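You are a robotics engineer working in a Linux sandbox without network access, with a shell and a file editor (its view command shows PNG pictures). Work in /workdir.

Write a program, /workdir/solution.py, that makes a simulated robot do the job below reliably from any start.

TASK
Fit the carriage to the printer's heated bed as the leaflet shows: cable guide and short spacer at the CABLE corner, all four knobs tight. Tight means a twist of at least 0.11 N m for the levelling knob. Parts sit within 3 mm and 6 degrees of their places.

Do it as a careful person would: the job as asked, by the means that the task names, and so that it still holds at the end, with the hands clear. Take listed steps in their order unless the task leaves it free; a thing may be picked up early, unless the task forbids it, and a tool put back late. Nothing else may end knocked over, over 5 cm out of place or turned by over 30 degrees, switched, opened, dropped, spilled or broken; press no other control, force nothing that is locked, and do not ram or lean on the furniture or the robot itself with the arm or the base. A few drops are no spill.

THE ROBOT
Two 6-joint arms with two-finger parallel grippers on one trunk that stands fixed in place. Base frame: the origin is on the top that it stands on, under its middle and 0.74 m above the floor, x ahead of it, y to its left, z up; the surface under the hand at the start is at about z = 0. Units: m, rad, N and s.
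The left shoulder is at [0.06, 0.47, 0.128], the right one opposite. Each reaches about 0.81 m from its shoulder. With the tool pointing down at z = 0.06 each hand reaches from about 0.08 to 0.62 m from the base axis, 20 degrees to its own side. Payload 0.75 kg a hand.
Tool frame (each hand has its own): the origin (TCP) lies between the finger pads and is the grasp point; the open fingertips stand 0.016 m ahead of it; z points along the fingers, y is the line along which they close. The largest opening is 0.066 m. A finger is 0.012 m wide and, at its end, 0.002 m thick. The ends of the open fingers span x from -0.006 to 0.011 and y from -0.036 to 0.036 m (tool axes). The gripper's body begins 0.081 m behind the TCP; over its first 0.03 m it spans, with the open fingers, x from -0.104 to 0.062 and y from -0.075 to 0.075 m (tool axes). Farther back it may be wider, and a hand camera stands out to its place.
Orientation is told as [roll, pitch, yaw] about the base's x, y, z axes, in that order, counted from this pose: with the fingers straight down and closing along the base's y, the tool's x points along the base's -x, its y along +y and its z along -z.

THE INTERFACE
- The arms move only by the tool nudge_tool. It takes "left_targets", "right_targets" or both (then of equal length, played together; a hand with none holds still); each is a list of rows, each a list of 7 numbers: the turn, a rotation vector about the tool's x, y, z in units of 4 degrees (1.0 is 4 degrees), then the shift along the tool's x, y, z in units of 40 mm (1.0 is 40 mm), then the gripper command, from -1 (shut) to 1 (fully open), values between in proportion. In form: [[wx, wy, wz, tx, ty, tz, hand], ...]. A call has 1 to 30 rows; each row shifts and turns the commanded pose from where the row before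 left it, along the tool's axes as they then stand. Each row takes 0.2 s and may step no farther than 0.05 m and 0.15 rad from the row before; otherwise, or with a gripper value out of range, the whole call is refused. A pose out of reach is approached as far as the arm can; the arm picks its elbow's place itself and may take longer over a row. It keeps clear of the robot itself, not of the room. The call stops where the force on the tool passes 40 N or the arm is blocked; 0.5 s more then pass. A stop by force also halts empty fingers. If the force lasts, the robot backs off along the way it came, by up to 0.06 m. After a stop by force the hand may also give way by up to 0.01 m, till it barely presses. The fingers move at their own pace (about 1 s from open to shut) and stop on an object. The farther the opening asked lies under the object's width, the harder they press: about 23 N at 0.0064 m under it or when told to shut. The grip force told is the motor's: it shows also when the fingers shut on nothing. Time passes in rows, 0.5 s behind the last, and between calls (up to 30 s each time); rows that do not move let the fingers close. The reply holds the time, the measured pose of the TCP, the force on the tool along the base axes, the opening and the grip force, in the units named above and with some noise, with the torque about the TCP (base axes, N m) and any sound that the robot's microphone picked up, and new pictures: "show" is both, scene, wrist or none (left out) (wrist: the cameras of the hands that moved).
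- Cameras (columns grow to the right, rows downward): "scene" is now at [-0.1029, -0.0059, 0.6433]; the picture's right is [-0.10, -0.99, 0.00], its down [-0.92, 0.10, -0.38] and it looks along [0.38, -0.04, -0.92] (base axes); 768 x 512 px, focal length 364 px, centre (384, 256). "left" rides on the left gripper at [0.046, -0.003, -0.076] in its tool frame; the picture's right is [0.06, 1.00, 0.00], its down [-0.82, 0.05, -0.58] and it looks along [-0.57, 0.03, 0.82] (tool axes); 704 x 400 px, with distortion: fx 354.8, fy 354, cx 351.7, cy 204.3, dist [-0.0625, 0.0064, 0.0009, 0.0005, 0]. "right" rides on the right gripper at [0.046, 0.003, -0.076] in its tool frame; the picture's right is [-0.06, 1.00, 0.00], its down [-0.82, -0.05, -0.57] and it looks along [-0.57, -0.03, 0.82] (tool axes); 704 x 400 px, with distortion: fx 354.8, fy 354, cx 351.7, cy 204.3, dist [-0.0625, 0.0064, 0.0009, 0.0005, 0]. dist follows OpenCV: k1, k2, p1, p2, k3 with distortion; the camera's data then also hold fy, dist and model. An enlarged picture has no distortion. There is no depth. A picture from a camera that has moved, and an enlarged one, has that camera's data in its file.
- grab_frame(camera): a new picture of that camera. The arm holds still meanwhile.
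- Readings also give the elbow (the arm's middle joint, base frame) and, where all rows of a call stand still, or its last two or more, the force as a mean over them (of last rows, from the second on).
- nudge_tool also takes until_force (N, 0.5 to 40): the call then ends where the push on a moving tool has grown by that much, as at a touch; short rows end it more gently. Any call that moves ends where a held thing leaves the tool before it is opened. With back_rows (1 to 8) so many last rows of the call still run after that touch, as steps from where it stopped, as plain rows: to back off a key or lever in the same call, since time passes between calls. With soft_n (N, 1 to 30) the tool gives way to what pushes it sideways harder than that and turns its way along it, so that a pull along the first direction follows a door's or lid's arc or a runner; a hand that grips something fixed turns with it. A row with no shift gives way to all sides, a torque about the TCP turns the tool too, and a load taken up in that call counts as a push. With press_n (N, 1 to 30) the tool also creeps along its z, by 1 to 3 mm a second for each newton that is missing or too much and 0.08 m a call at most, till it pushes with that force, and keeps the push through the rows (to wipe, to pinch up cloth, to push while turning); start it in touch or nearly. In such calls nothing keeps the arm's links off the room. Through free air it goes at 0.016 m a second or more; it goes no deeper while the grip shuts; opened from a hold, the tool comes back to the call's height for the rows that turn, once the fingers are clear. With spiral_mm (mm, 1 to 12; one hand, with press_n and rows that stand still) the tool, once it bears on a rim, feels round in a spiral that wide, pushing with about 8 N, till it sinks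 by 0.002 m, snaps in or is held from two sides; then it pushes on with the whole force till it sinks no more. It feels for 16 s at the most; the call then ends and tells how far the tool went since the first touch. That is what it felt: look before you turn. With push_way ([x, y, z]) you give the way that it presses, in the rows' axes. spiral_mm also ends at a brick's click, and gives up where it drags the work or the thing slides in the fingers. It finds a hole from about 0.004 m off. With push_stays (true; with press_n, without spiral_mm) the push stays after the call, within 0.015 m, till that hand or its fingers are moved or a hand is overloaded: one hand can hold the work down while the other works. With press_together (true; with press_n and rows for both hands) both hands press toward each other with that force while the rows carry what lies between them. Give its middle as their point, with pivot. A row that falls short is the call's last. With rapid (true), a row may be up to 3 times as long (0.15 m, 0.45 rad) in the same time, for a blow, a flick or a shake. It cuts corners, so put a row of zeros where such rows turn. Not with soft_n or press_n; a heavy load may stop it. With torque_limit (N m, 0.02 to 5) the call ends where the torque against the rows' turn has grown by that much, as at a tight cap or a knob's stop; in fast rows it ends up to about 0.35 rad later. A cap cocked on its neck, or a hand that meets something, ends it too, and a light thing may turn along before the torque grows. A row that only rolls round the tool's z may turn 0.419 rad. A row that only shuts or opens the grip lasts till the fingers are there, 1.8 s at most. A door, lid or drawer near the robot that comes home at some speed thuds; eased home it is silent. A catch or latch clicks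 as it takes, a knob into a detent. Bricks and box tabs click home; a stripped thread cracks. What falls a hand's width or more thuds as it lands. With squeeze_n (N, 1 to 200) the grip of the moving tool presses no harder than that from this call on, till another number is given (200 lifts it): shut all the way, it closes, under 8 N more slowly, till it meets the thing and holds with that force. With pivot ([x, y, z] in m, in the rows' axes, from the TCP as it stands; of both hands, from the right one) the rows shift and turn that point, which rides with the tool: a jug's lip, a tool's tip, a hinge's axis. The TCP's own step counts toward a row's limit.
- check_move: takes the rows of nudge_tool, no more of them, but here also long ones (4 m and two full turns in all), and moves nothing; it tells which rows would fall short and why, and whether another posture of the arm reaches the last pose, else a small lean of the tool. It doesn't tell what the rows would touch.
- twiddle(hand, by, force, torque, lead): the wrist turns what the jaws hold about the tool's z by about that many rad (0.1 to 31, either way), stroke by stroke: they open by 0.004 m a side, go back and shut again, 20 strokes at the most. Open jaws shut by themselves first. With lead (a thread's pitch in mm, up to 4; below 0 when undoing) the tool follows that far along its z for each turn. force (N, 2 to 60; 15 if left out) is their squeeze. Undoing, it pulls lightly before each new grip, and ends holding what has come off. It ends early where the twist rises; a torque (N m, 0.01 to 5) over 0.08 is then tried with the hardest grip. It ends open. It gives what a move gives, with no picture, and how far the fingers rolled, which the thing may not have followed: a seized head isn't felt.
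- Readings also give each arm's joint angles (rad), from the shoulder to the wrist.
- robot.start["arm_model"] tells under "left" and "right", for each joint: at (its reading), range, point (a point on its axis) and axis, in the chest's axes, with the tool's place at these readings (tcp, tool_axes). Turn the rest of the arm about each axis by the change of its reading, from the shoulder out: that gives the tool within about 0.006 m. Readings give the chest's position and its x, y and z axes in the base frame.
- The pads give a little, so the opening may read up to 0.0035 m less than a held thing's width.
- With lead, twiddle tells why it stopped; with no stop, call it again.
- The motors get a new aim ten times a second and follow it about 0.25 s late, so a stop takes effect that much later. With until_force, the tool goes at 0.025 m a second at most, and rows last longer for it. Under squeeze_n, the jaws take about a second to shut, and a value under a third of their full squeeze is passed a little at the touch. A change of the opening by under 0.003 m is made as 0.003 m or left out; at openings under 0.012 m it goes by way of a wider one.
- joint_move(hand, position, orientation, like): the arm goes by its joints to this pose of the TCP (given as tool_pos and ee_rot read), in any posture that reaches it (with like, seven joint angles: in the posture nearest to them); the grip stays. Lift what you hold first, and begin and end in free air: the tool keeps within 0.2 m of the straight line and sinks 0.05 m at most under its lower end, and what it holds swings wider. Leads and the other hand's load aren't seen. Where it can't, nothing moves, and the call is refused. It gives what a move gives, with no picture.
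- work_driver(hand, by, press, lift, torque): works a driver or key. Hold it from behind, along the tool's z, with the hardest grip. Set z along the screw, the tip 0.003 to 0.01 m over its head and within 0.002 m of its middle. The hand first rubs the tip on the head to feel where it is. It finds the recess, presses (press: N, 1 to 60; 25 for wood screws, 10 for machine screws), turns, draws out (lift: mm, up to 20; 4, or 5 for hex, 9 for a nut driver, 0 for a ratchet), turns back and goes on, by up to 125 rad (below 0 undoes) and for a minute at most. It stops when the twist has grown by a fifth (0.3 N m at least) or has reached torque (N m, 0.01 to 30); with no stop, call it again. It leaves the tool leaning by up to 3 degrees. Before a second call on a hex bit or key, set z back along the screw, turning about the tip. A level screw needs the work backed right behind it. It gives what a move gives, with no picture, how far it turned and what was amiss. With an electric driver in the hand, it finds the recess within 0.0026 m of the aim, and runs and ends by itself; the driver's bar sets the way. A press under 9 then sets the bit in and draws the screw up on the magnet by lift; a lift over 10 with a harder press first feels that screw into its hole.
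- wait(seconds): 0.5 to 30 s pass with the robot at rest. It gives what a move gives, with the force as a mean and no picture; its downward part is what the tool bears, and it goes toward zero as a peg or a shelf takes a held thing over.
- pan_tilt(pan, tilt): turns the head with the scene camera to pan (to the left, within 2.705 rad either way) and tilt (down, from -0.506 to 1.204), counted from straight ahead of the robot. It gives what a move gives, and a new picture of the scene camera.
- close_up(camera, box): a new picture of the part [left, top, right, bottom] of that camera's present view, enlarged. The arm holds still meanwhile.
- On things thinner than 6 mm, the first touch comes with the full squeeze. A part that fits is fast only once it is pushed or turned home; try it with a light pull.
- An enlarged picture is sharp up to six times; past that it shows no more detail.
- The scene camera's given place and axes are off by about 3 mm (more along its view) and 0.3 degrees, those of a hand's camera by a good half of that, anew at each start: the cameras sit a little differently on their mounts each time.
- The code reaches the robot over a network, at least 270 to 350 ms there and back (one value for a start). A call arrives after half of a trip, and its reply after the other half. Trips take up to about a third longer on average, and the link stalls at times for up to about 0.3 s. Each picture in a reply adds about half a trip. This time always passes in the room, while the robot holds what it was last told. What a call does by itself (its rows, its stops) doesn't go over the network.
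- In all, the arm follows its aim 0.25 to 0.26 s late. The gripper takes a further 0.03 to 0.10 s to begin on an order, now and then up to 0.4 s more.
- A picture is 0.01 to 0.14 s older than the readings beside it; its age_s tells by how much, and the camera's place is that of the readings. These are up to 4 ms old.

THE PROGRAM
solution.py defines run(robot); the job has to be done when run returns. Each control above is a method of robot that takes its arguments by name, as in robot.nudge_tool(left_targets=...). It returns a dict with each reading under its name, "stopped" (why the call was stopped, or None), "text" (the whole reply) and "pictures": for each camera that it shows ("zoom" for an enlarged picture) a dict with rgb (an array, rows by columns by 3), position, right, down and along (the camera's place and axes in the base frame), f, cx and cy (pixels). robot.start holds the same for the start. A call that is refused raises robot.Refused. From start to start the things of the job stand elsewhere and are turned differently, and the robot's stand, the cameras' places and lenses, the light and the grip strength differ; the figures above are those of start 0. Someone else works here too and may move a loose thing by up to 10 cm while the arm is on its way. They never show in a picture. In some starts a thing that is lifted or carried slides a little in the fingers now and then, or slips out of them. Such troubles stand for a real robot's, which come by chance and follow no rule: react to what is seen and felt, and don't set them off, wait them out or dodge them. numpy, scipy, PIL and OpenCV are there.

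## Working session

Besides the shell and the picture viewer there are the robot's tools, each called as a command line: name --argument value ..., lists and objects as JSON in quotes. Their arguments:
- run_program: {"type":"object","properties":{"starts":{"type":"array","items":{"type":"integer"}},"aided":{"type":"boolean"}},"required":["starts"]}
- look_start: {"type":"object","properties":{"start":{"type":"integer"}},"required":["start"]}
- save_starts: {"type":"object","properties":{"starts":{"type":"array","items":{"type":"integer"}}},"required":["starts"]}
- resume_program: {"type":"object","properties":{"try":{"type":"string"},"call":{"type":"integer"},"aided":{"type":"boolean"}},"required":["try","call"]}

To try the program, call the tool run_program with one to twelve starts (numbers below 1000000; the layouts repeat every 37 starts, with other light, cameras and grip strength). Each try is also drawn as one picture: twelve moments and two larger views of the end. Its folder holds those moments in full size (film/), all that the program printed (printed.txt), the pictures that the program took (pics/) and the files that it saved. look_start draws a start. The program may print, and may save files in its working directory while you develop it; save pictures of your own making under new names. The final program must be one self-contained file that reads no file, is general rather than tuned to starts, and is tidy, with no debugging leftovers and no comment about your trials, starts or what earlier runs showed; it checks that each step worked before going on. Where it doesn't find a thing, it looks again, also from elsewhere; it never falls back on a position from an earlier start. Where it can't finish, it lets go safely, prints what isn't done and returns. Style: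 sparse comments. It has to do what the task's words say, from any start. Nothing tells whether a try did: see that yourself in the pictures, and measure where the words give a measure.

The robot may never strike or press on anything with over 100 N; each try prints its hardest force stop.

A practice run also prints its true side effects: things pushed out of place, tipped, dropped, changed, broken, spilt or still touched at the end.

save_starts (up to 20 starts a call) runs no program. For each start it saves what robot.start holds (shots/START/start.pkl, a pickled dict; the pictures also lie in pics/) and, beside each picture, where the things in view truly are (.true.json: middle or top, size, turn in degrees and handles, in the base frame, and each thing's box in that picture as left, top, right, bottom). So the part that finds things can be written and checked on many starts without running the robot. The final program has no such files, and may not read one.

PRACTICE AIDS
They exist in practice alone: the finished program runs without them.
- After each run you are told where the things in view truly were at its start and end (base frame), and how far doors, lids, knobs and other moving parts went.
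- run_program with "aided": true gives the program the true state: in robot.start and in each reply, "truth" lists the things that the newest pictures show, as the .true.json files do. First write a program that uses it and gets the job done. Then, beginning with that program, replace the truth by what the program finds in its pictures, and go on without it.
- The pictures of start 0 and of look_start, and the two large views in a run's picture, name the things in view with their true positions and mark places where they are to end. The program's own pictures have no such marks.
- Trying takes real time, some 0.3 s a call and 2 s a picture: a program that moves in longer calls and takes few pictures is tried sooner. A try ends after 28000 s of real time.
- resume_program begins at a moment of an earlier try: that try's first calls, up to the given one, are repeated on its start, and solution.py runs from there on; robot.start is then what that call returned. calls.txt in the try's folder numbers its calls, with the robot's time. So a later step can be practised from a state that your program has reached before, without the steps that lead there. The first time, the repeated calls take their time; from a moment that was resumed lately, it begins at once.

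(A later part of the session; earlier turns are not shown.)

```bash
cd /workdir && cat src/e_arm.py && cat src/z_dev.py && cat dev/lg.sh dev/ed.py
```

```text
# ---------------------------------------------------------------- the arms

JOINTS = [0, 1, 3, 4, 5, 6]
FULL_OPENING = 0.066
CARRY = 0.09  # height of the TCP on the way
ROLL_LIMIT = 2.9
SLACK = np.radians([1.5, 1, 1.2, 4, 2.5, 4])  # how far the joints' readings may be off
SAG = np.array([0, -18, -12, 0, 8, 0]) * MM  # how far the aim must lead each joint against the arm's weight
DRAG = np.array([2, 20, 8, 4, 6, 3]) * MM  # and against its friction
CIRCLE = np.array([[0, 0, 0, np.cos(a), np.sin(a), 0] for a in np.arange(13) * np.pi / 6])
HAND = np.array([[x, y, z] for z in (-70, -115) for x, y in [(-35, -75), (0, -76), (35, -75), (38, -38), (62, -12), (62, 12),
                 (38, 38), (35, 75), (0, 76), (-35, 75), (-38, 38), (-38, -38)]]
                + [[x, y, -85] for x in (-70, -104) for y in (-30, 0, 30)]) * MM


def fingers(opening):
    """Points on the last part of the fingers, in the tool's axes."""
    return np.array([[x, side * (opening / 2 / MM + y), z] for side in (1, -1) for x in (-3, 3, 9)
                     for y, z in [(0, 16), (2, 16), (4.5, 11), (7, 6), (10, -1), (13, -9), (22, -25)]]) * MM


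class Room:
    """What the hands must keep off: the head's leaning pole, the arms' feet and the leaflet's stand."""

    def __init__(self):
        self.posts = [(np.array([0.025, 0.0]), np.array([-0.25, 0.0]), 0.04)]
        self.leaflet = None

    def post_gap(self, points):
        return min(norm(points[:, :2] - foot - lean * points[:, 2:]).min() - radius for foot, lean, radius in self.posts)

    def leaflet_gap(self, points):
        if self.leaflet is None:
            return np.inf
        x, y, z = at(inv(self.leaflet), points).T
        return np.maximum(0.34 * z - 0.94 * x, abs(y) - 0.23).min()


class Arm:
    """One arm. Joint readings plus a bias give the true pose; the aim is what the motors were last told."""

    def __init__(self, robot, side, room):
        self.robot, self.side, self.room = robot, side, room
        model, chest = robot.start["arm_model"][side], np.array(robot.start["chest position"])
        self.home, self.limits = np.array(model["at"])[JOINTS], np.array(model["range"])[JOINTS]
        self.points, self.axes = np.array(model["point"])[JOINTS] + chest, unit(np.array(model["axis"])[JOINTS])
        self.rest = pose(model["tcp"] + chest, turn(turn_of(np.transpose(model["tool_axes"]))))
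        self.limits[2, 0] = 0.2
        self.limits[5] = -ROLL_LIMIT, ROLL_LIMIT
        self.shoulder = self.points[1]
        self.outward = np.sign(self.shoulder[1])
        self.clockwise = np.sign(self.axes[5] @ self.rest[:3, 2])
        room.posts.append((self.shoulder[:2], np.zeros(2), 0.095))
        self.bias, self.trim = np.zeros(6), np.zeros(6)
        self.read(robot.start)
        self.aim, self.opening, self.parked = self.q, FULL_OPENING, False
        self.lens = View(robot.start["pictures"][side])
        self.mount = inv(self.tool()) @ self.lens.pose
        self.calibrated, self.kind, self.held, self.source = False, None, None, None

    def chain(self, q):
        T, axes, points = np.eye(4), [], []
        for axis, point, change in zip(self.axes, self.points, q - self.home):
            axes.append(T[:3, :3] @ axis)
            points.append(at(T, point))
            R = cv2.Rodrigues(axis * change)[0]
            T = T @ pose(point - R @ point, R)
        T = T @ self.rest
        return T, np.c_[np.cross(axes, T[:3, 3] - points), axes].T

    def tool(self, q=None):
        return self.chain((self.q if q is None else q) + self.bias)[0]

    def distance(self, T):
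        return norm(T[:2, 3] - self.shoulder[:2])

    def solve(self, T, q=None):
        """The joint readings at which the tool truly stands at T, or None."""
        if q is None:
            swivel = np.arctan2(*(T[:3, 3] - self.shoulder)[1::-1])
            roll = wrap(heading(T @ pose(axes=DOWN)) - swivel)
            q = np.array([swivel * np.sign(self.axes[0, 2]), 0.3, 1.6, 0, 1.25, roll * np.sign(self.axes[5, 2])])
        for _ in range(15):
            now, J = self.chain(q + self.bias)
            error = np.r_[T[:3, 3] - now[:3, 3], cv2.Rodrigues(T[:3, :3] @ now[:3, :3].T)[0][:, 0]]
            if abs(error).max() < 2e-5:
                return q
            step = np.linalg.solve(J.T @ J + 1e-7 * np.eye(6), J.T @ error)
            q = np.clip(q + step / max(1, abs(step).max() / 0.5), *self.limits.T)
        return None

    def gap(self, q):
        """How near the hand comes to anything, truly or as the robot believes."""
        points = np.vstack([HAND, fingers(self.opening)[::7]])
        if self.held is not None:
            points = np.vstack([points, at(self.held, self.kind.shape.hull[::5])])
        true, believed = at(self.tool(q), points), at(self.chain(q)[0], HAND)
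        return min(self.room.leaflet_gap(true), self.room.post_gap(np.vstack([true[:len(HAND)], believed])))

    def read(self, reply):
        self.reply, self.width = reply, reply[self.side + "_width"]
        self.q = np.array(reply[self.side + "_joint angles"])[JOINTS]
        self.refine(pose(reply[self.side + "_tool_pos"], Rotation.from_euler("xyz", reply[self.side + "_ee_rot"]).as_matrix() @ DOWN))
        self.force = np.array(reply[self.side + "_contact_force"])  #D

    def refine(self, told):
        T, J = self.chain(self.q)
        finer = np.r_[told[:3, 3] - T[:3, 3], turn_of(told[:3, :3] @ T[:3, :3].T)]
        self.q = self.q + np.linalg.solve(J.T @ J + 1e-4 * np.eye(6), J.T @ finer)

    def sync(self):
        """Makes the aim known again, after a call that the robot ended by itself."""
        aim = self.q + SAG
        T = self.chain(aim)[0]
        with suppress(self.robot.Refused):
            self.read(self.robot.joint_move(hand=self.side, position=T[:3, 3].tolist(), like=np.insert(aim, 2, 0).tolist(),
                                            orientation=Rotation.from_matrix(T[:3, :3] @ DOWN).as_euler("xyz").tolist()))
            self.aim = aim

    def steps(self, start, goal):
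        """The fewest turns and shifts of the tool, each fit for a row, that lead from one aim to another."""
        if np.allclose(goal[:5], start[:5], atol=1e-9, rtol=0):
            count = int(abs(goal - start)[5] / 0.4) + 1
            return [np.r_[np.zeros(5), (goal - start)[5] * self.clockwise / count]] * count
        for count in range(int(abs(goal - start).max() / 0.2) + 1, 200):
            poses = [self.chain(q)[0] for q in np.linspace(start, goal, count + 1)]
            steps = np.array([twist_of(inv(a) @ b) for a, b in zip(poses, poses[1:])])
            if norm(steps[:, :3]).max() < 0.045 and norm(steps[:, 3:]).max() < 0.14:
                break
        return steps

    def play(self, path, **options):
        """Moves the aim through these joint angles; False if the robot stopped on the way."""
        grip = min(2 * self.opening / FULL_OPENING - 1, 1)
        rows = [np.r_[step[3:] / np.radians(4), step[:3] / 0.04, grip].tolist()
                for start, goal in zip([self.aim, *path], path) for step in self.steps(start, goal)]
        self.parked = False
        for first in range(0, len(rows), 30):
            self.read(self.robot.nudge_tool(**{self.side + "_targets": rows[first:first + 30]}, **options))
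            lag = abs(path[-1] - self.q)[:5].max() * (first + 30 >= len(rows))
            if self.reply["stopped"] or lag > (0.09 if self.q[2] > 0.6 else 0.15):
                note(f"   STOPPED {self.reply['stopped']} :: lead {(path[-1] - self.q) * 1e3}", 1)  #D
                self.aim = self.q
                if "torque_limit" not in options:
                    self.sync()
                return False
        self.aim = path[-1] if path else self.aim
        note_reply(self)  #D
        return True

    def follow(self, path):
        return self.play([b + SAG + DRAG * np.clip((b - a) / 0.002, -1, 1) for a, b in zip(path, path[1:])])

    def grip(self, opening, **options):
        if opening != self.opening:
            self.opening = opening
            self.play([self.aim], **options)

    def line(self, T, start=None, step=0.015):
        """Joint angles along a straight way to T, as far as the arm reaches."""
        q = self.q if start is None else start
        origin = self.tool(q)
        way = twist_of(inv(origin) @ T)
        path = [q]
        for share in np.linspace(0, 1, int(np.ceil(max(norm(way[:3]) / step, norm(way[3:]) / 0.1) - 0.01)) + 1)[1:]:
            q = self.solve(nudged(origin, way * share), q)
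            if q is None:
                break
            path.append(q)
        return path

    def raised(self, q, height):
        T = self.tool(q)
        return self.line(above(T, max(height - T[2, 3], 0)), q, 0.015)

    def sweep(self, stops):
        """An eased way through these joint angles, and how near it comes to anything."""
        path = []
        for a, b in zip(stops, stops[1:]):
            length = max(norm(self.tool(a)[:3, 3] - self.tool(b)[:3, 3]) / 0.03, abs(b - a).max() / 0.11)
            s = np.linspace(0, 1, int(length) + 2)[1:]
            path += [a + (b - a) * share for share in s - 0.4 * np.sin(2 * np.pi * s) / (2 * np.pi)]
        path = [self.raised(q, min(self.tool(stops[0])[2, 3], self.tool(stops[-1])[2, 3]))[-1] for q in path]
        return path, min(self.gap(q) for q in path)

    def travel(self, T, height=CARRY):
        """Goes up, across and down to this pose."""
        goal = self.solve(T)
        if goal is None:
            raise Trouble(f"the {self.side} arm does not reach there")
        up, down = self.raised(self.q, height), self.raised(goal, height)[::-1]
        path, gap = self.sweep([up[-1], down[0]])
        if gap < min(0.025, self.gap(up[-1]), self.gap(down[0])) - 0.003:
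            hub = self.solve(pose((0.22, 0.2 * self.outward, max(height, 0.11)), DOWN))
            detour = self.sweep([up[-1], np.r_[hub[:5], up[-1][5]], np.r_[hub[:5], down[0][5]], down[0]])
            note(f"   detour {gap:.3f} -> {detour[1]:.3f}", 1)  #D
            path = detour[0] if detour[1] > gap else path
        if min(map(self.gap, path + down)) < min(0, self.gap(up[-1])) - 0.004:
            raise Trouble(f"the {self.side} arm has no clear way")
        if not self.follow(up + path + down[1:]):
            self.shift(EZ * 0.04)
            raise Trouble(f"the {self.side} arm is blocked on its way")

    def shift(self, way, step=0.005):
        return self.follow(self.line(pose(way) @ self.tool(), step=step))

    def park(self):
        if not self.parked:
            self.travel(pose((0.27, 0.48 * self.outward, 0.2), DOWN), 0.12)
            self.parked = True

    def check_load(self):
        if self.kind and self.width < self.kind.width - 0.007:
            name, self.kind, self.held = self.kind.name, None, None
            raise Trouble(f"the {name} is not in the fingers")

    def settle(self, T, point, tolerance, twist=0.03, tries=6):
        """Brings a point of the tool to its place over the table, always easing in from one side against the friction."""
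        goal = self.solve(T, self.q)
        if goal is None:
            raise Trouble(f"the {self.side} arm does not reach there")
        sinking = np.linalg.solve(self.chain(goal + self.bias)[1], np.r_[-EZ, 0, 0, 0])
        away = np.array([0.02, 0.07, 0.03, 0.04, 0.03, 0.03])
        away[[2, 4]] *= np.where(sinking[[2, 4]] < 0, -1, 1)
        for attempt in range(tries):
            aim = goal + SAG + DRAG * np.sign(away) + self.trim
            moved = self.play([aim - away * share for share in (0.6, 1, 1, 0.6, 0.35, 0.2, 0.1, 0.03, 0, 0)])
            miss = at(self.tool(), point) - at(T, point)
            if not moved or miss[2] > (0.006 if attempt > 1 else 0.012):
                self.trim = np.zeros(6)
                self.shift(EZ * 0.03)
                raise Trouble(f"something is under the {self.side} hand")
            self.check_load()
            spin = turn_of(self.tool()[:3, :3] @ T[:3, :3].T)
            note(f"   settle {attempt} miss {miss * 1e3} spin {np.degrees(spin)} dq {(goal - self.q) * 1e3} trim {self.trim * 1e3} sg {np.sign(away)}", 2)  #D
            self.trim = np.clip(self.trim + (goal - self.q) * (0.8 if attempt == 0 and norm(miss) > 0.003 else 0.45), -0.03, 0.03)
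            if norm(miss[:2]) < tolerance and abs(miss[2]) < 0.002 and abs(spin[2]) < twist:
                break

    def slide(self, way, push, shakes=()):
        """Shifts the settled tool step by step; returns by how much it fell short.

        Where it trails by push, the wrist circles by each of the shakes (rad) in turn to free what has caught."""
        origin, lead, length = self.tool(), self.aim - self.q, norm(way)
        path, told, went, left = [self.q], 0, 0, list(shakes)
        while length - went > 0.001:
            if told - went < push:
                told += min(length - went, 1.75 * push - (told - went))
                path = self.line(pose(unit(way) * told) @ origin, path[-1], 0.003)
                stops = path[1:]
            elif left and length - went > 0.002:
                stops = path[-1] + left.pop(0) * CIRCLE
            else:
                break
            moved = self.play([q + lead for q in [*stops, path[-1]]])
            went = (self.tool()[:3, 3] - origin[:3, 3]) @ unit(way)
            note(f"   slide {length * 1e3:.1f} told {told * 1e3:.1f} went {(self.tool()[:3, 3] - origin[:3, 3]) * 1e3} F {self.force} shakes {len(shakes) - len(left)}", 2)  #D
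            if not moved:
                break
        return length - went

    def reaches(self, T):
        q = self.solve(T)
        return q is not None and self.gap(q) > 0.008

    def nearest(self, T):
        """The pose, drawn toward the shoulder as far as the arm's length asks."""
        inward = unit((self.shoulder - T[:3, 3]) * [1, 1, 0])
        poses = (pose(inward * way) @ T for way in np.arange(0, 0.05, 0.006))
        return next((near for near in poses if self.solve(near) is not None), T)

    def stroke(self, q):
        """A clockwise roll of the wrist, three quarters of a turn if there is room, as its first and last angle."""
        rolls = np.linspace(-2.8, 2.8, 57) * self.clockwise
        runs = [list(run) for free, run in groupby(rolls, lambda roll: self.gap(np.r_[q[:5], roll]) > 0.008) if free]
        widest = max(runs, key=len, default=[0])
        spare = max(len(widest) - 48, 0)
        return widest[spare // 2:][0], widest[spare // 2:][:48][-1]

    def roll(self, to, step=0.39, rests=0, **options):
        rolls = np.linspace(self.aim[5], to, int(abs(to - self.aim[5]) / step) + 2)
        return self.play([np.r_[self.aim[:5], roll] for roll in [*rolls[1:], *[to] * rests]], **options)

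    def twist(self):
        """The torque that the tool meets against a clockwise roll."""
        return -np.dot(self.reply[self.side + "_moment"], self.chain(self.q)[0][:3, 2])

    def look(self, point=None, span=400):
        """A picture from the hand: whole, or so many pixels wide about a point in the tool's axes."""
        if point is None:
            reply = self.robot.grab_frame(camera=self.side)
        else:
            reply = close_up(self.robot, self.side, self.lens, at(inv(self.mount), point), span)
        view = View(next(iter(reply["pictures"].values())))
        view.pose = self.tool() @ self.mount
        hide_fingers(view, self.mount, self.width)
        return view


def close_up(robot, camera, whole, point, span):
    size = np.minimum(whole.size * span / whole.size[0], whole.size)
    corner = np.clip(whole.pixel(point) - size / 2, 0, whole.size - size)
    return robot.close_up(camera=camera, box=[int(v) for v in (*corner, *(corner + size))])

import os, pickle, time, io, traceback, hashlib
np.set_printoptions(precision=2, suppress=True, linewidth=250)
START = int(os.path.basename(os.getcwd()).split("start")[1].split("_")[0]) if "start" in os.path.basename(os.getcwd()) else -1
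DEV = dict(t=0, calls=0, last=None, shots=0)


def note(text, level=0):
    if level == 0:
        print(f"[{DEV['t']:.0f}] {text}")
    with open("log.txt", "a") as f:
        f.write(f"[{DEV['calls']} {DEV['t']:.0f}] {text}\n")


def note_reply(arm):
    r = arm.reply
    odd = [l for l in r['text'].splitlines() if not l.startswith(('time_s', 'left_', 'right_', 'chest', 'head pan', 'left joints allow', 'right joints allow', 'stops so far'))]
    if odd and hasattr(arm, "aim"):
        note("   TEXT " + " | ".join(odd)[:400], 1)
    if hasattr(arm, "aim"):
        with open("moves.txt", "a") as f:
            f.write(f"{DEV['calls']} {r['time_s']} {arm.side} p {arm.tool()[:3, 3] * 1e3} q {arm.q} lead {(arm.aim - arm.q) * 1e3} F {r[arm.side + '_contact_force']} M {r[arm.side + '_moment']} w {arm.width} {r['stopped'] or ''}\n")


def note_view(view, tag, bed=None, part=None):
    im = (255 * (view.rgb / 255) ** .75).astype(np.uint8)
    im[view.free == 0] = im[view.free == 0] * 0.85 + np.array([0, 30, 0])

    def dots(P, T, c):
        X = at(T, P)
        for u in view.pixel(X[(X[:, 2] > 0.02) & (norm(X[:, :2]) < 1.45 * X[:, 2])]):
            cv2.circle(im, tuple(np.round(np.clip(u, -1e4, 1e4) * 8).astype(int)), 9, c, -1, cv2.LINE_AA, 3)
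    if bed is not None:
        dots(RIM[0], bed, (255, 255, 0)); dots(RING[0], bed, (255, 0, 255))
        dots(np.array([s + EZ * z for s in SCREWS for z in np.arange(4, 39, 4.25) * MM]), bed, (255, 0, 0))
    if part is not None:
        p, t, o, ol = part[0].face.seen_from(inv(part[1])[:3, 3])
        dots(p[ol], part[1], (255, 255, 0)); dots(p[~ol], part[1], (255, 0, 255))
    os.makedirs("ov", exist_ok=True)
    cv2.imwrite(f"ov/{DEV['calls']:04d}_{tag}.jpg", im[..., ::-1], [cv2.IMWRITE_JPEG_QUALITY, 88])
    with open("fits.pkl", "ab") as f:
        pickle.dump((DEV['calls'], tag, view.pose, np.packbits(view.free), bed, part and (part[0].name, part[1])), f)


class Spy:
    def __init__(self, robot):
        self.real, self.start, self.Refused = robot, robot.start, robot.Refused

    def __getattr__(self, name):
        def call(**kw):
            r = getattr(self.real, name)(**kw)
            DEV['calls'] += 1
            if 'time_s' in r:
                DEV['t'] = r['time_s']
            DEV['last'] = r
            return r
        return call


def key_of(r):
    return hashlib.md5(repr((START, round(r['time_s']), np.round(r['left_joint angles'], 1).tolist(), np.round(r['right_joint angles'], 1).tolist())).encode()).hexdigest()[:10]


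def save_state(job, tag):
    job.robot.wait(seconds=0.5)
    names = {id(v): k for k, v in globals().items() if isinstance(v, (Kind, Shape, type)) and getattr(v, '__module__', None) == __name__}

    class P(pickle.Pickler):
        def persistent_id(self, o):
            return 'robot' if o is job.robot else names.get(id(o))
    for v in [job.scene] + [a.lens for a in job.arms]:
        v.layers = {}
    os.makedirs('/workdir/ckpt', exist_ok=True)
    with open(f"/workdir/ckpt/{START}_{DEV['t']:.1f}.pkl", 'wb') as f:
        P(f).dump((job, DEV['calls']))
    note(f"ckpt {tag} call {DEV['calls']}", 1)


def load_state(robot):
    import glob
    t = robot.start['time_s']
    f = min(glob.glob(f"/workdir/ckpt/{START}_*.pkl"), key=lambda f: abs(float(f.split('_')[-1][:-4]) - t))

    class U(pickle.Unpickler):
        def persistent_load(self, k):
            return robot if k == 'robot' else globals()[k]
    job, DEV['calls'] = U(open(f, 'rb')).load()
    DEV['t'] = t
    note(f"resumed {f} at {t}")
    return job


exec(open('/workdir/dev/trial.py').read())
#!/bin/bash
# lg.sh run from_time to_time [pattern to drop]
awk -v a=$2 -v b=$3 '{t=$2; gsub(/\]/,"",t); if (t+0>=a && t+0<=b) print}' /workdir/runs/$1/log.txt | grep -v "TEXT\|detour\|${4:-settle\|ckpt}" | tr -s ' ' | cut -c1-${5:-170}
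def sub(p,old,new,n=1):
    s=open(p).read(); assert s.count(old)>=1,(p,old[:60]); open(p,'w').write(s.replace(old,new) if n==0 else s.replace(old,new,n))
def between(p,a,b,new):
    s=open(p).read(); i=s.index(a); j=s.index(b,i) if b else len(s); open(p,'w').write(s[:i]+new+s[j:])
A,B,C,D,Ef,F,G=('/workdir/src/'+n for n in('a_geom.py','b_shapes.py','c_view.py','d_models.py','e_arm.py','f_find.py','g_job.py'))
TR='/workdir/dev/trial.py'
```

```bash
cd /workdir && cp dev/trial_main.py dev/trial.py && mkdir -p ckpt_019 && mv ckpt/* ckpt_019/ 2>/dev/null; python3 dev/build.py final && python3 dev/lint.py; python3 dev/build.py && df -h /workdir | tail -1 && du -sh runs ckpt* && cp -r src /tmp/src_024 && cat src/d_models.py src/f_find.py
```

```text
1614 lines
undefined []
unused []
attrs never read set()
lines 1614 longest 139 over 130: 10
1774 lines
/dev/vda        252G   12G   71G  14% /
4.1G	runs
4.0K	ckpt
1022M	ckpt016
2.1G	ckpt_018
2.2G	ckpt_019

# ---------------------------------------------------------------- the things of the job

class Kind:
    """A kind of part: its shape, its colour, the merit of a sure find, how it is gripped, and the face whose edges are fitted."""

    def __init__(self, name, shape, tint, sure, width, grip, face=None, period=0):
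        self.name, self.shape, self.tint, self.sure, self.face = name, shape, tint, sure, face or shape
        self.width, self.grip, self.period = width * MM, np.array(grip) * MM, period

    def middle(self, T):
        return at(T, self.shape.middle)

    def bottom(self, T):
        return at(T, self.shape.hull)[:, 2].min()


def spacer_shape(height):
    solids = [disc(7.3, 0, 0.6, top=8), disc(8, 0.6, height - 0.9), disc(8, height - 0.9, height, top=7.3)]
    return Shape(solids, [circle(3.2, height), circle(2.4, height - 1.1)])


def carriage_shape():
    solids, rims = [box(-35.9, 35.9, -51.8, 51.8, 0, 4), box(-8.8, 8.8, -21.4, 21.4, 2, 19.5)], [box(-9.1, 9.1, -21.8, 21.8, 4, 4)[0]]
    for i, j in CORNERS:
        arm = np.array([[21.3, 51.8], [35.9, 34.7], [79.5, 69.3], [70.3, 80.9]]) * [i, j]
        wheel = dict(x=22.6 * i, y=39.1 * j, sides=24)
        solids += [slab(arm[::i * j], 0, 4), disc(9, 0, 4, 75 * i, 75 * j, sides=24),
                   disc(11.9, 10, 14, **wheel), disc(11.9, 14, 17.1, top=9, **wheel)]
        rims += [circle(3.5, 4, 75 * i, 75 * j), circle(3.5, 18.9, 22.6 * i, 39.1 * j)]
    return Shape(solids, rims, 2.5)


CORNERS = [(-1, 1), (1, 1), (1, -1), (-1, -1)]  # in the bed's axes, the CABLE corner first
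SCREWS = [np.array([i, j, 0]) * 0.075 for i, j in CORNERS]
BED_TOP, SCREW_TIP = 0.004, 0.038
STRIPE = 0.005335
BED = Shape([box(-100, 100, -100, 100, 0, 4)], step=50)
FITTINGS = Shape([box(-56, -30, 83, 102, 0, 14)] + [disc(3, 4, 39, 75 * i, 75 * j, sides=6) for i, j in CORNERS], step=50)
GUIDE = Kind("cable guide", Shape([disc(9, 0.1, 3.7), box(-8.9, 8.9, 5.1, 27, 0.1, 3.7), box(-8.9, 8.9, 25.7, 39.9, -3.9, 3.7),
                                   box(-8.9, -6.2, 14.2, 39.9, 3, 14.8), box(6.2, 8.9, 14.2, 39.9, 3, 14.8)], [circle(2.3, 3.6)]),
             teal, 0.62, 18, (0, 21, 3), period=2 * np.pi)
SHORT = Kind("short spacer", spacer_shape(14), cool, 0.84, 16, (0, 0, 3.5))
LONG = Kind("long spacer", spacer_shape(18), reddish, 0.8, 16, (0, 0, 4.5))
CARRIAGE = Kind("carriage", carriage_shape(), cool, 0.75, 18, (0, 0, 7.5), period=np.pi)
KNOB = Kind("knob", Shape([disc(19.6, 5.5, 14, top=19), disc(8, 0, 6)]), reddish, 0.85, 40, (0, 0, 4),
            Shape([disc(18.8, 13.9, 14, sides=48)], [circle(2.05, 13.3), circle(2.8, 14)], 2.5))
SPACERS = SHORT, LONG


def on_bed(x, y, outward):
    outward = np.broadcast_to(outward, (len(x), 3))
    return np.c_[x, y, np.full(len(x), BED_TOP)], np.cross(EZ, outward), outward


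def bed_rim():
    along = np.linspace(-0.098, 0.098, 80)
    sides = [[e @ turn(EZ * k * np.pi / 2) for e in on_bed(along, 0 * along + 0.1, EY)] for k in range(4)]
    return [np.vstack(e) for e in zip(*sides)]


def bed_stripes():
    x, y = (g.ravel() for g in np.meshgrid(-0.08765 + STRIPE * np.arange(34), np.linspace(-0.082, 0.082, 25)))
    plain = ~((abs(x) < 0.05) & (y < -0.052)) & ~((x < -0.045) & (y > 0.04))
    return on_bed(x[plain], y[plain], EX)


def bed_ring():
    out = disc(1, 0, 0, sides=40)[0]
    return on_bed(-0.0752 + 0.01545 * out[:, 0], 0.0752 + 0.01545 * out[:, 1], out)


RIM, STRIPES, RING = bed_rim(), bed_stripes(), bed_ring()
RIMS = [[e[abs(RIM[2][:, k]) > 0.5] for e in RIM] for k in (0, 1)]


def blue(r, g, b):
    return (b - r) / (np.median(r + g + b) / 3 + 20)


def find_stripes(view, T):
    points, uv, normal, scale = across(view, T, *STRIPES)
    period = scale * STRIPE
    if not len(points):
        return np.zeros((0, 8))
    s = np.linspace(-1, 1, 24, endpoint=False) + 1 / 24
    window = np.cos(s * np.pi / 2) ** 2 / 12
    values, free = profiles(view, view.layer(light), uv, normal, s * period[:, None], 3)
    values = values - (values @ window)[:, None] - np.outer(values @ (window * s), s) / (window @ s ** 2)
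    wave = values @ (window * np.exp(2j * np.pi * s))
    purity = 2 * abs(wave) ** 2 / (values ** 2 @ window + 1e-9)
    found = uv + normal * (np.angle(wave) / (2 * np.pi) * period)[:, None]
    return np.c_[points, normal, found, purity * (purity > 0.5)][(free.min(1) > 0) & (period > 6)]


def rim_contrast(view, T):
    inner, outer = (view.pixel(at(T, RIM[0] + side * RIM[2])) for side in (-0.007, 0.007))
    seen = sample(view.free, inner) & sample(view.free, outer)
    return (sample(view.layer(cool), inner) - sample(view.layer(cool), outer)) @ seen / (seen.sum() + 30)


def fit_bed(view, guess, reach, doubt, pivot, load=()):
    """Pose of the loaded bed in the camera's axes, and how well its rim in x and y, stripes, ring and carriage agree."""
    T, free = guess, view.free
    scale = view.f[0] / abs(inv(T)[2, 3])
    finest = max(2.5, 0.7 * MM * scale)
    for span in [s for s in reach * scale * 0.6 ** np.arange(9) if s > 1.3 * finest] + [1.3 * finest, finest, finest]:
        coarse, width = span > 1.3 * finest, max(3, span / 4)
        stripes = ring = carriage = np.zeros((0, 8))
        for kind, seat in load[::-1]:
            if kind is CARRIAGE:
                carriage = find_edges(view, T @ seat, kind.shape.seen_from(inv(T @ seat)[:3, 3])[:3], colour, span, width, 0.05)
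                carriage[:, :3] = at(seat, carriage[:, :3])
            view.hide(T @ seat, kind.shape, 6)
        if span < 3 * finest:
            view.hide(T, FITTINGS, 2)
        rims = [find_edges(view, T, rim, cool if coarse else blue, span, width, 0.2 if coarse else 0.08) for rim in RIMS]
        if not coarse:
            stripes, ring = find_stripes(view, T), find_edges(view, T, RING, light, span, max(3, 2.2 * MM * scale), 0.15, ridge=True)
        sets = rims + [stripes, ring, carriage]
        rows = np.vstack([rows * ([1] * 7 + [trust]) for rows, trust in zip(sets, (1, 1, 0.5, 1, 0.5))])
        rows[:, 7] /= 0.4 + (norm(at(T, rows[:, :3]) - pivot) / 0.115) ** 2
        T, view.free = adjust(view, T, rows, span / (2.5 if coarse else 4), guess, doubt, pivot, len(carriage)), free
    return T, np.array([agreement(view, T, part, finest * 0.5) for part in np.split(rows, np.cumsum([len(s) for s in sets[:-1]]))])


# ---------------------------------------------------------------- the fingers in a hand's camera

TIP = 0.016  # how far the fingertips stand ahead of the TCP


def finger_outline():
    corners = np.array([[12.7, 46.3, -9.3], [8, 33.6, 16], [8, 33, 16], [-1.8, 33, 16], [-8.4, 33, -20.3]]) * MM
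    runs = [(np.linspace(a, b, 12)[1:-1], unit(b - a), out)
            for a, b, out in zip(corners[[0, 2, 3]], corners[[1, 3, 4]], [EX, EZ, -EX])]
    half = [np.vstack([np.broadcast_to(run[k], (10, 3)) for run in runs]) for k in range(3)]
    return [np.vstack([e, e * [1, -1, 1]]) for e in half]


def dark(r, g, b):
    return -np.sqrt(r + g + b) / 10


def fit_mount(view, mount):
    """Where the camera sits on the open hand, from the outline of the fingertips."""
    T = guess = inv(mount)
    for span in (18, 12, 7, 4, 3, 3):
        rows = find_edges(view, T, finger_outline(), dark, span, 3, 0.1)
        T = adjust(view, T, rows, span / 3, guess, (0.003, 0.002), np.zeros(3))
    return inv(T), agreement(view, T, rows, 1)


def hide_fingers(view, mount, width):
    outline = np.array([[10, -0.5, 17.5], [-4, -0.5, 17.5], [-20, -0.5, -55], [-20, 90, -55], [23, 90, -40],
                        [21.5, 24, -40], [10, 2, 17.5]]) * MM + EY * width / 2
    for side in (1, -1):
        dense = np.vstack([np.linspace(a, b, 8) for a, b in zip(outline, np.roll(outline, -1, 0))]) * [1, side, 1]
        cv2.fillPoly(view.free, [np.round(view.pixel(at(inv(mount), dense))).astype(np.int32)], 0)


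# ---------------------------------------------------------------- finding things

CELL = 0.0025
MAP_CORNER, MAP_CELLS = np.array([-0.15, -0.65]), (360, 520)


def table_map(view, measure, z):
    """A layer of the picture as seen from straight above."""
    x, y = np.meshgrid(*[MAP_CORNER[k] + CELL * np.arange(MAP_CELLS[k]) for k in (0, 1)], indexing="ij")
    uv = view.pixel(at(inv(view.pose), np.dstack([x, y, 0 * x + z])))
    return sample(view.layer(measure), uv) * sample(view.free, uv)


def footprint(outlines, yaw, half):
    mask = np.zeros((2 * half + 1,) * 2, np.uint8)
    for corners in outlines:
        cells = (corners @ turn(EZ * yaw).T)[:, 1::-1] / CELL + half
        cv2.fillConvexPoly(mask, cv2.convexHull(np.round(cells * 8).astype(np.int32)), 1, shift=3)
    return mask


def seek(image, inner, outer, yaws, half):
    """The pose on the table at which the map is highest in the inner outlines and lowest in the outer ones."""
    best = -1, None
    for yaw in yaws:
        inside = footprint(inner, yaw, half)
        around = footprint(outer, yaw, half) if outer else cv2.dilate(inside, np.ones((9, 9), np.uint8))
        around = around > inside
        kernel = (inside / inside.sum() - around / around.sum()).astype(np.float32)
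        _, score, _, cell = cv2.minMaxLoc(cv2.filter2D(image, -1, kernel, borderType=cv2.BORDER_REPLICATE))
        if score > best[0]:
            best = score, pose([*(MAP_CORNER + CELL * np.array(cell[::-1])), 0], turn(EZ * yaw))
    return best


def paper(r, g, b):
    return ramp(b / np.median(b), 1.0, 1.35) * ramp((r - b) / (r + g + b + 60), 0.09, 0.04)


def seek_leaflet(view):
    """The middle of the foot of the leaflet's stand, x pointing into it."""
    face, table = ([np.vstack(box(x0, x1, -215, 215, 0, 0)) * MM] for x0, x1 in ((0, 20), (-20, 0)))
    wide = [np.vstack(box(0, 20, -240, 240, 0, 0)) * MM]
    score, T = seek(table_map(view, paper, 0), face, table + wide, np.radians(np.arange(-40, 41, 2)), 100)
    return T if score > 0.3 else None


def seek_carriage(view, measure=cool, z=0.008):
    _, T = seek(table_map(view, measure, z + 0.004), CARRIAGE.shape.corners, None, np.radians(np.arange(0, 180, 4)), 60)
    return above(T, z)


def bare(view, place):
    """Whether there is nothing but plain wood round a place on the table."""
    uv = view.pixel(at(inv(view.pose), place + np.vstack([circle(r, 0) for r in range(4, 45, 8)]) * MM))
    return sample(view.layer(cool), uv).max() < 0.4 and np.ptp(sample(view.layer(light), uv)) < 0.25


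def blobs(view, kind):
    """Places in the base frame where a spot has this part's colour and size."""
    r, g, b = cv2.split(view.rgb)
    mask = (view.layer(kind.tint) > 0.45) & (view.free > 0)
    if kind is SHORT:
        mask &= (view.layer(teal) < 0.6) & (b > 0.45 * np.median(b))
    mask = mask.astype(np.uint8)
    cv2.drawContours(mask, cv2.findContours(mask, cv2.RETR_EXTERNAL, cv2.CHAIN_APPROX_SIMPLE)[0], -1, 1, -1)
    _, labels, stats, middles = cv2.connectedComponentsWithStats(mask)
    depth = cv2.distanceTransform(np.pad(mask, 1), cv2.DIST_L2, 5)[1:-1, 1:-1].copy()
    places = []
    for _ in range(60):
        _, radius, _, (u, v) = cv2.minMaxLoc(depth)
        place = view.ground([u, v], 0.016)
        per_metre = view.f[0] / at(inv(view.pose), place)[2]
        if radius < 3:
            break
        spot = cv2.circle(np.zeros_like(mask), (u, v), int(radius), 1, -1) > 0
        cv2.circle(depth, (u, v), int(radius * 1.6), 0, -1)
        size, area = radius / per_metre / MM, stats[labels[v, u], 4] / (per_metre * MM) ** 2
        yellowish = (g - b)[spot].mean() > 0.16 * (r - b)[spot].mean()
        if kind is GUIDE and 5 < size < 20 and 300 < area < 1600:
            places.append(view.ground(middles[labels[v, u]], 0.014))
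            depth[labels == labels[v, u]] = 0
        elif (kind is KNOB and 6 < size < 25 and 350 < area < 6500 and not yellowish
              or kind is LONG and 5.5 < size < 12 and yellowish or kind is SHORT and 5.5 < size < 12 and area < 520):
            if kind is not KNOB or all(norm(place - other) > 0.028 for other in places):
                places.append(place)
    return places


def scan(view, kind, T, reach):
    """The pose within reach of T, on its level, where the edges look most like the part's, and how much so."""
    steps = np.arange(-reach, reach, 0.0007)
    shifts = np.stack(np.meshgrid(steps, steps, [0]), -1).reshape(-1, 3)
    scores = likeness(view, kind, inv(view.pose) @ T, shifts @ view.pose[:3, :3])
    return pose(shifts[scores.argmax()]) @ T, scores.max()


def attitudes(kind):
    """Ways in which a part may lie the right way up."""
    if kind is GUIDE:
        return [turn(EZ * yaw) @ turn(EX * 0.15) for yaw in np.arange(12) * np.pi / 6]
    return [np.eye(3)] + [turn(0.4 * way) for way in (EX, -EX, EY, -EY)] * (kind is KNOB)


def fallen(kind):
    """Ways in which a spacer may lie on its side."""
    return [turn(EZ * yaw) @ turn(EX * np.pi / 2) for yaw in np.arange(6) * np.pi / 6 if kind in SPACERS]


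def identify(view, kind, guesses):
    """The best fit from these guesses in the base frame, and its merit (about 1 for a sure one)."""
    best = None, 0
    for guess in inv(view.pose) @ np.reshape(guesses, (-1, 4, 4)):
        margin = round(10 * MM * view.f[0] / max(guess[2, 3], 0.05))
        around = view.cover(guess, kind.shape, margin) & ~view.cover(guess, kind.shape) & (view.free > 0)
        if not around.any():
            continue
        tinted = kind.tint is not cool or view.layer(cool)[around].mean() < 0.5
        T, agreed = fit_part(view, kind, guess, 0.012 if kind.period else 0.006, (0.015, 0.35), tinted)
        alike = likeness(view, kind, T, np.zeros((1, 3)))[0]
        merit = (agreed + alike) / 2 + 0.08
        if tinted:
            filled = overlap(view, kind, T)
            merit = max(min(merit, filled + 0.35), min((agreed + 2 * filled) / 2.7, alike + 0.3))
        if merit > best[1] and T[2, 3] > 0.04:
            best = view.pose @ T, merit
    return best


def at_height(view, kind, T, z):
    """The pose, slid along the line of sight until the part's middle is at this height."""
    middle = kind.middle(T)
    return pose(view.ground(view.pixel(at(inv(view.pose), middle)), z) - middle) @ T


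def lying_at(kind, place, ways):
    return [pose(place - R @ kind.shape.middle, R) for R in ways]


def sightings(view, kind, bed):
    """Guesses at the pose of each thing in the picture that may be such a part, on the table or on the bed."""
    if kind is CARRIAGE:
        roughs = [seek_carriage(view)]
        if bed is not None:
            roughs += [T for T in [seek_carriage(view, steel, 0.022)] if norm((T - bed)[:2, 3]) < 0.1]
        return [[rough, rough @ pose(axes=turn(EZ * np.pi / 2))] for rough in roughs]
    found = [lying_at(kind, place, attitudes(kind) + fallen(kind)) for place in blobs(view, kind)]
    if kind is SHORT and bed is not None:
        tiles = at(bed, [(x, y, BED_TOP) for x in (-0.065, 0, 0.065) for y in (-0.065, 0, 0.065)])
        found += [[T] for T, score in (scan(view, kind, pose(tile), 0.036) for tile in tiles) if score > 0.55]
    return found
```

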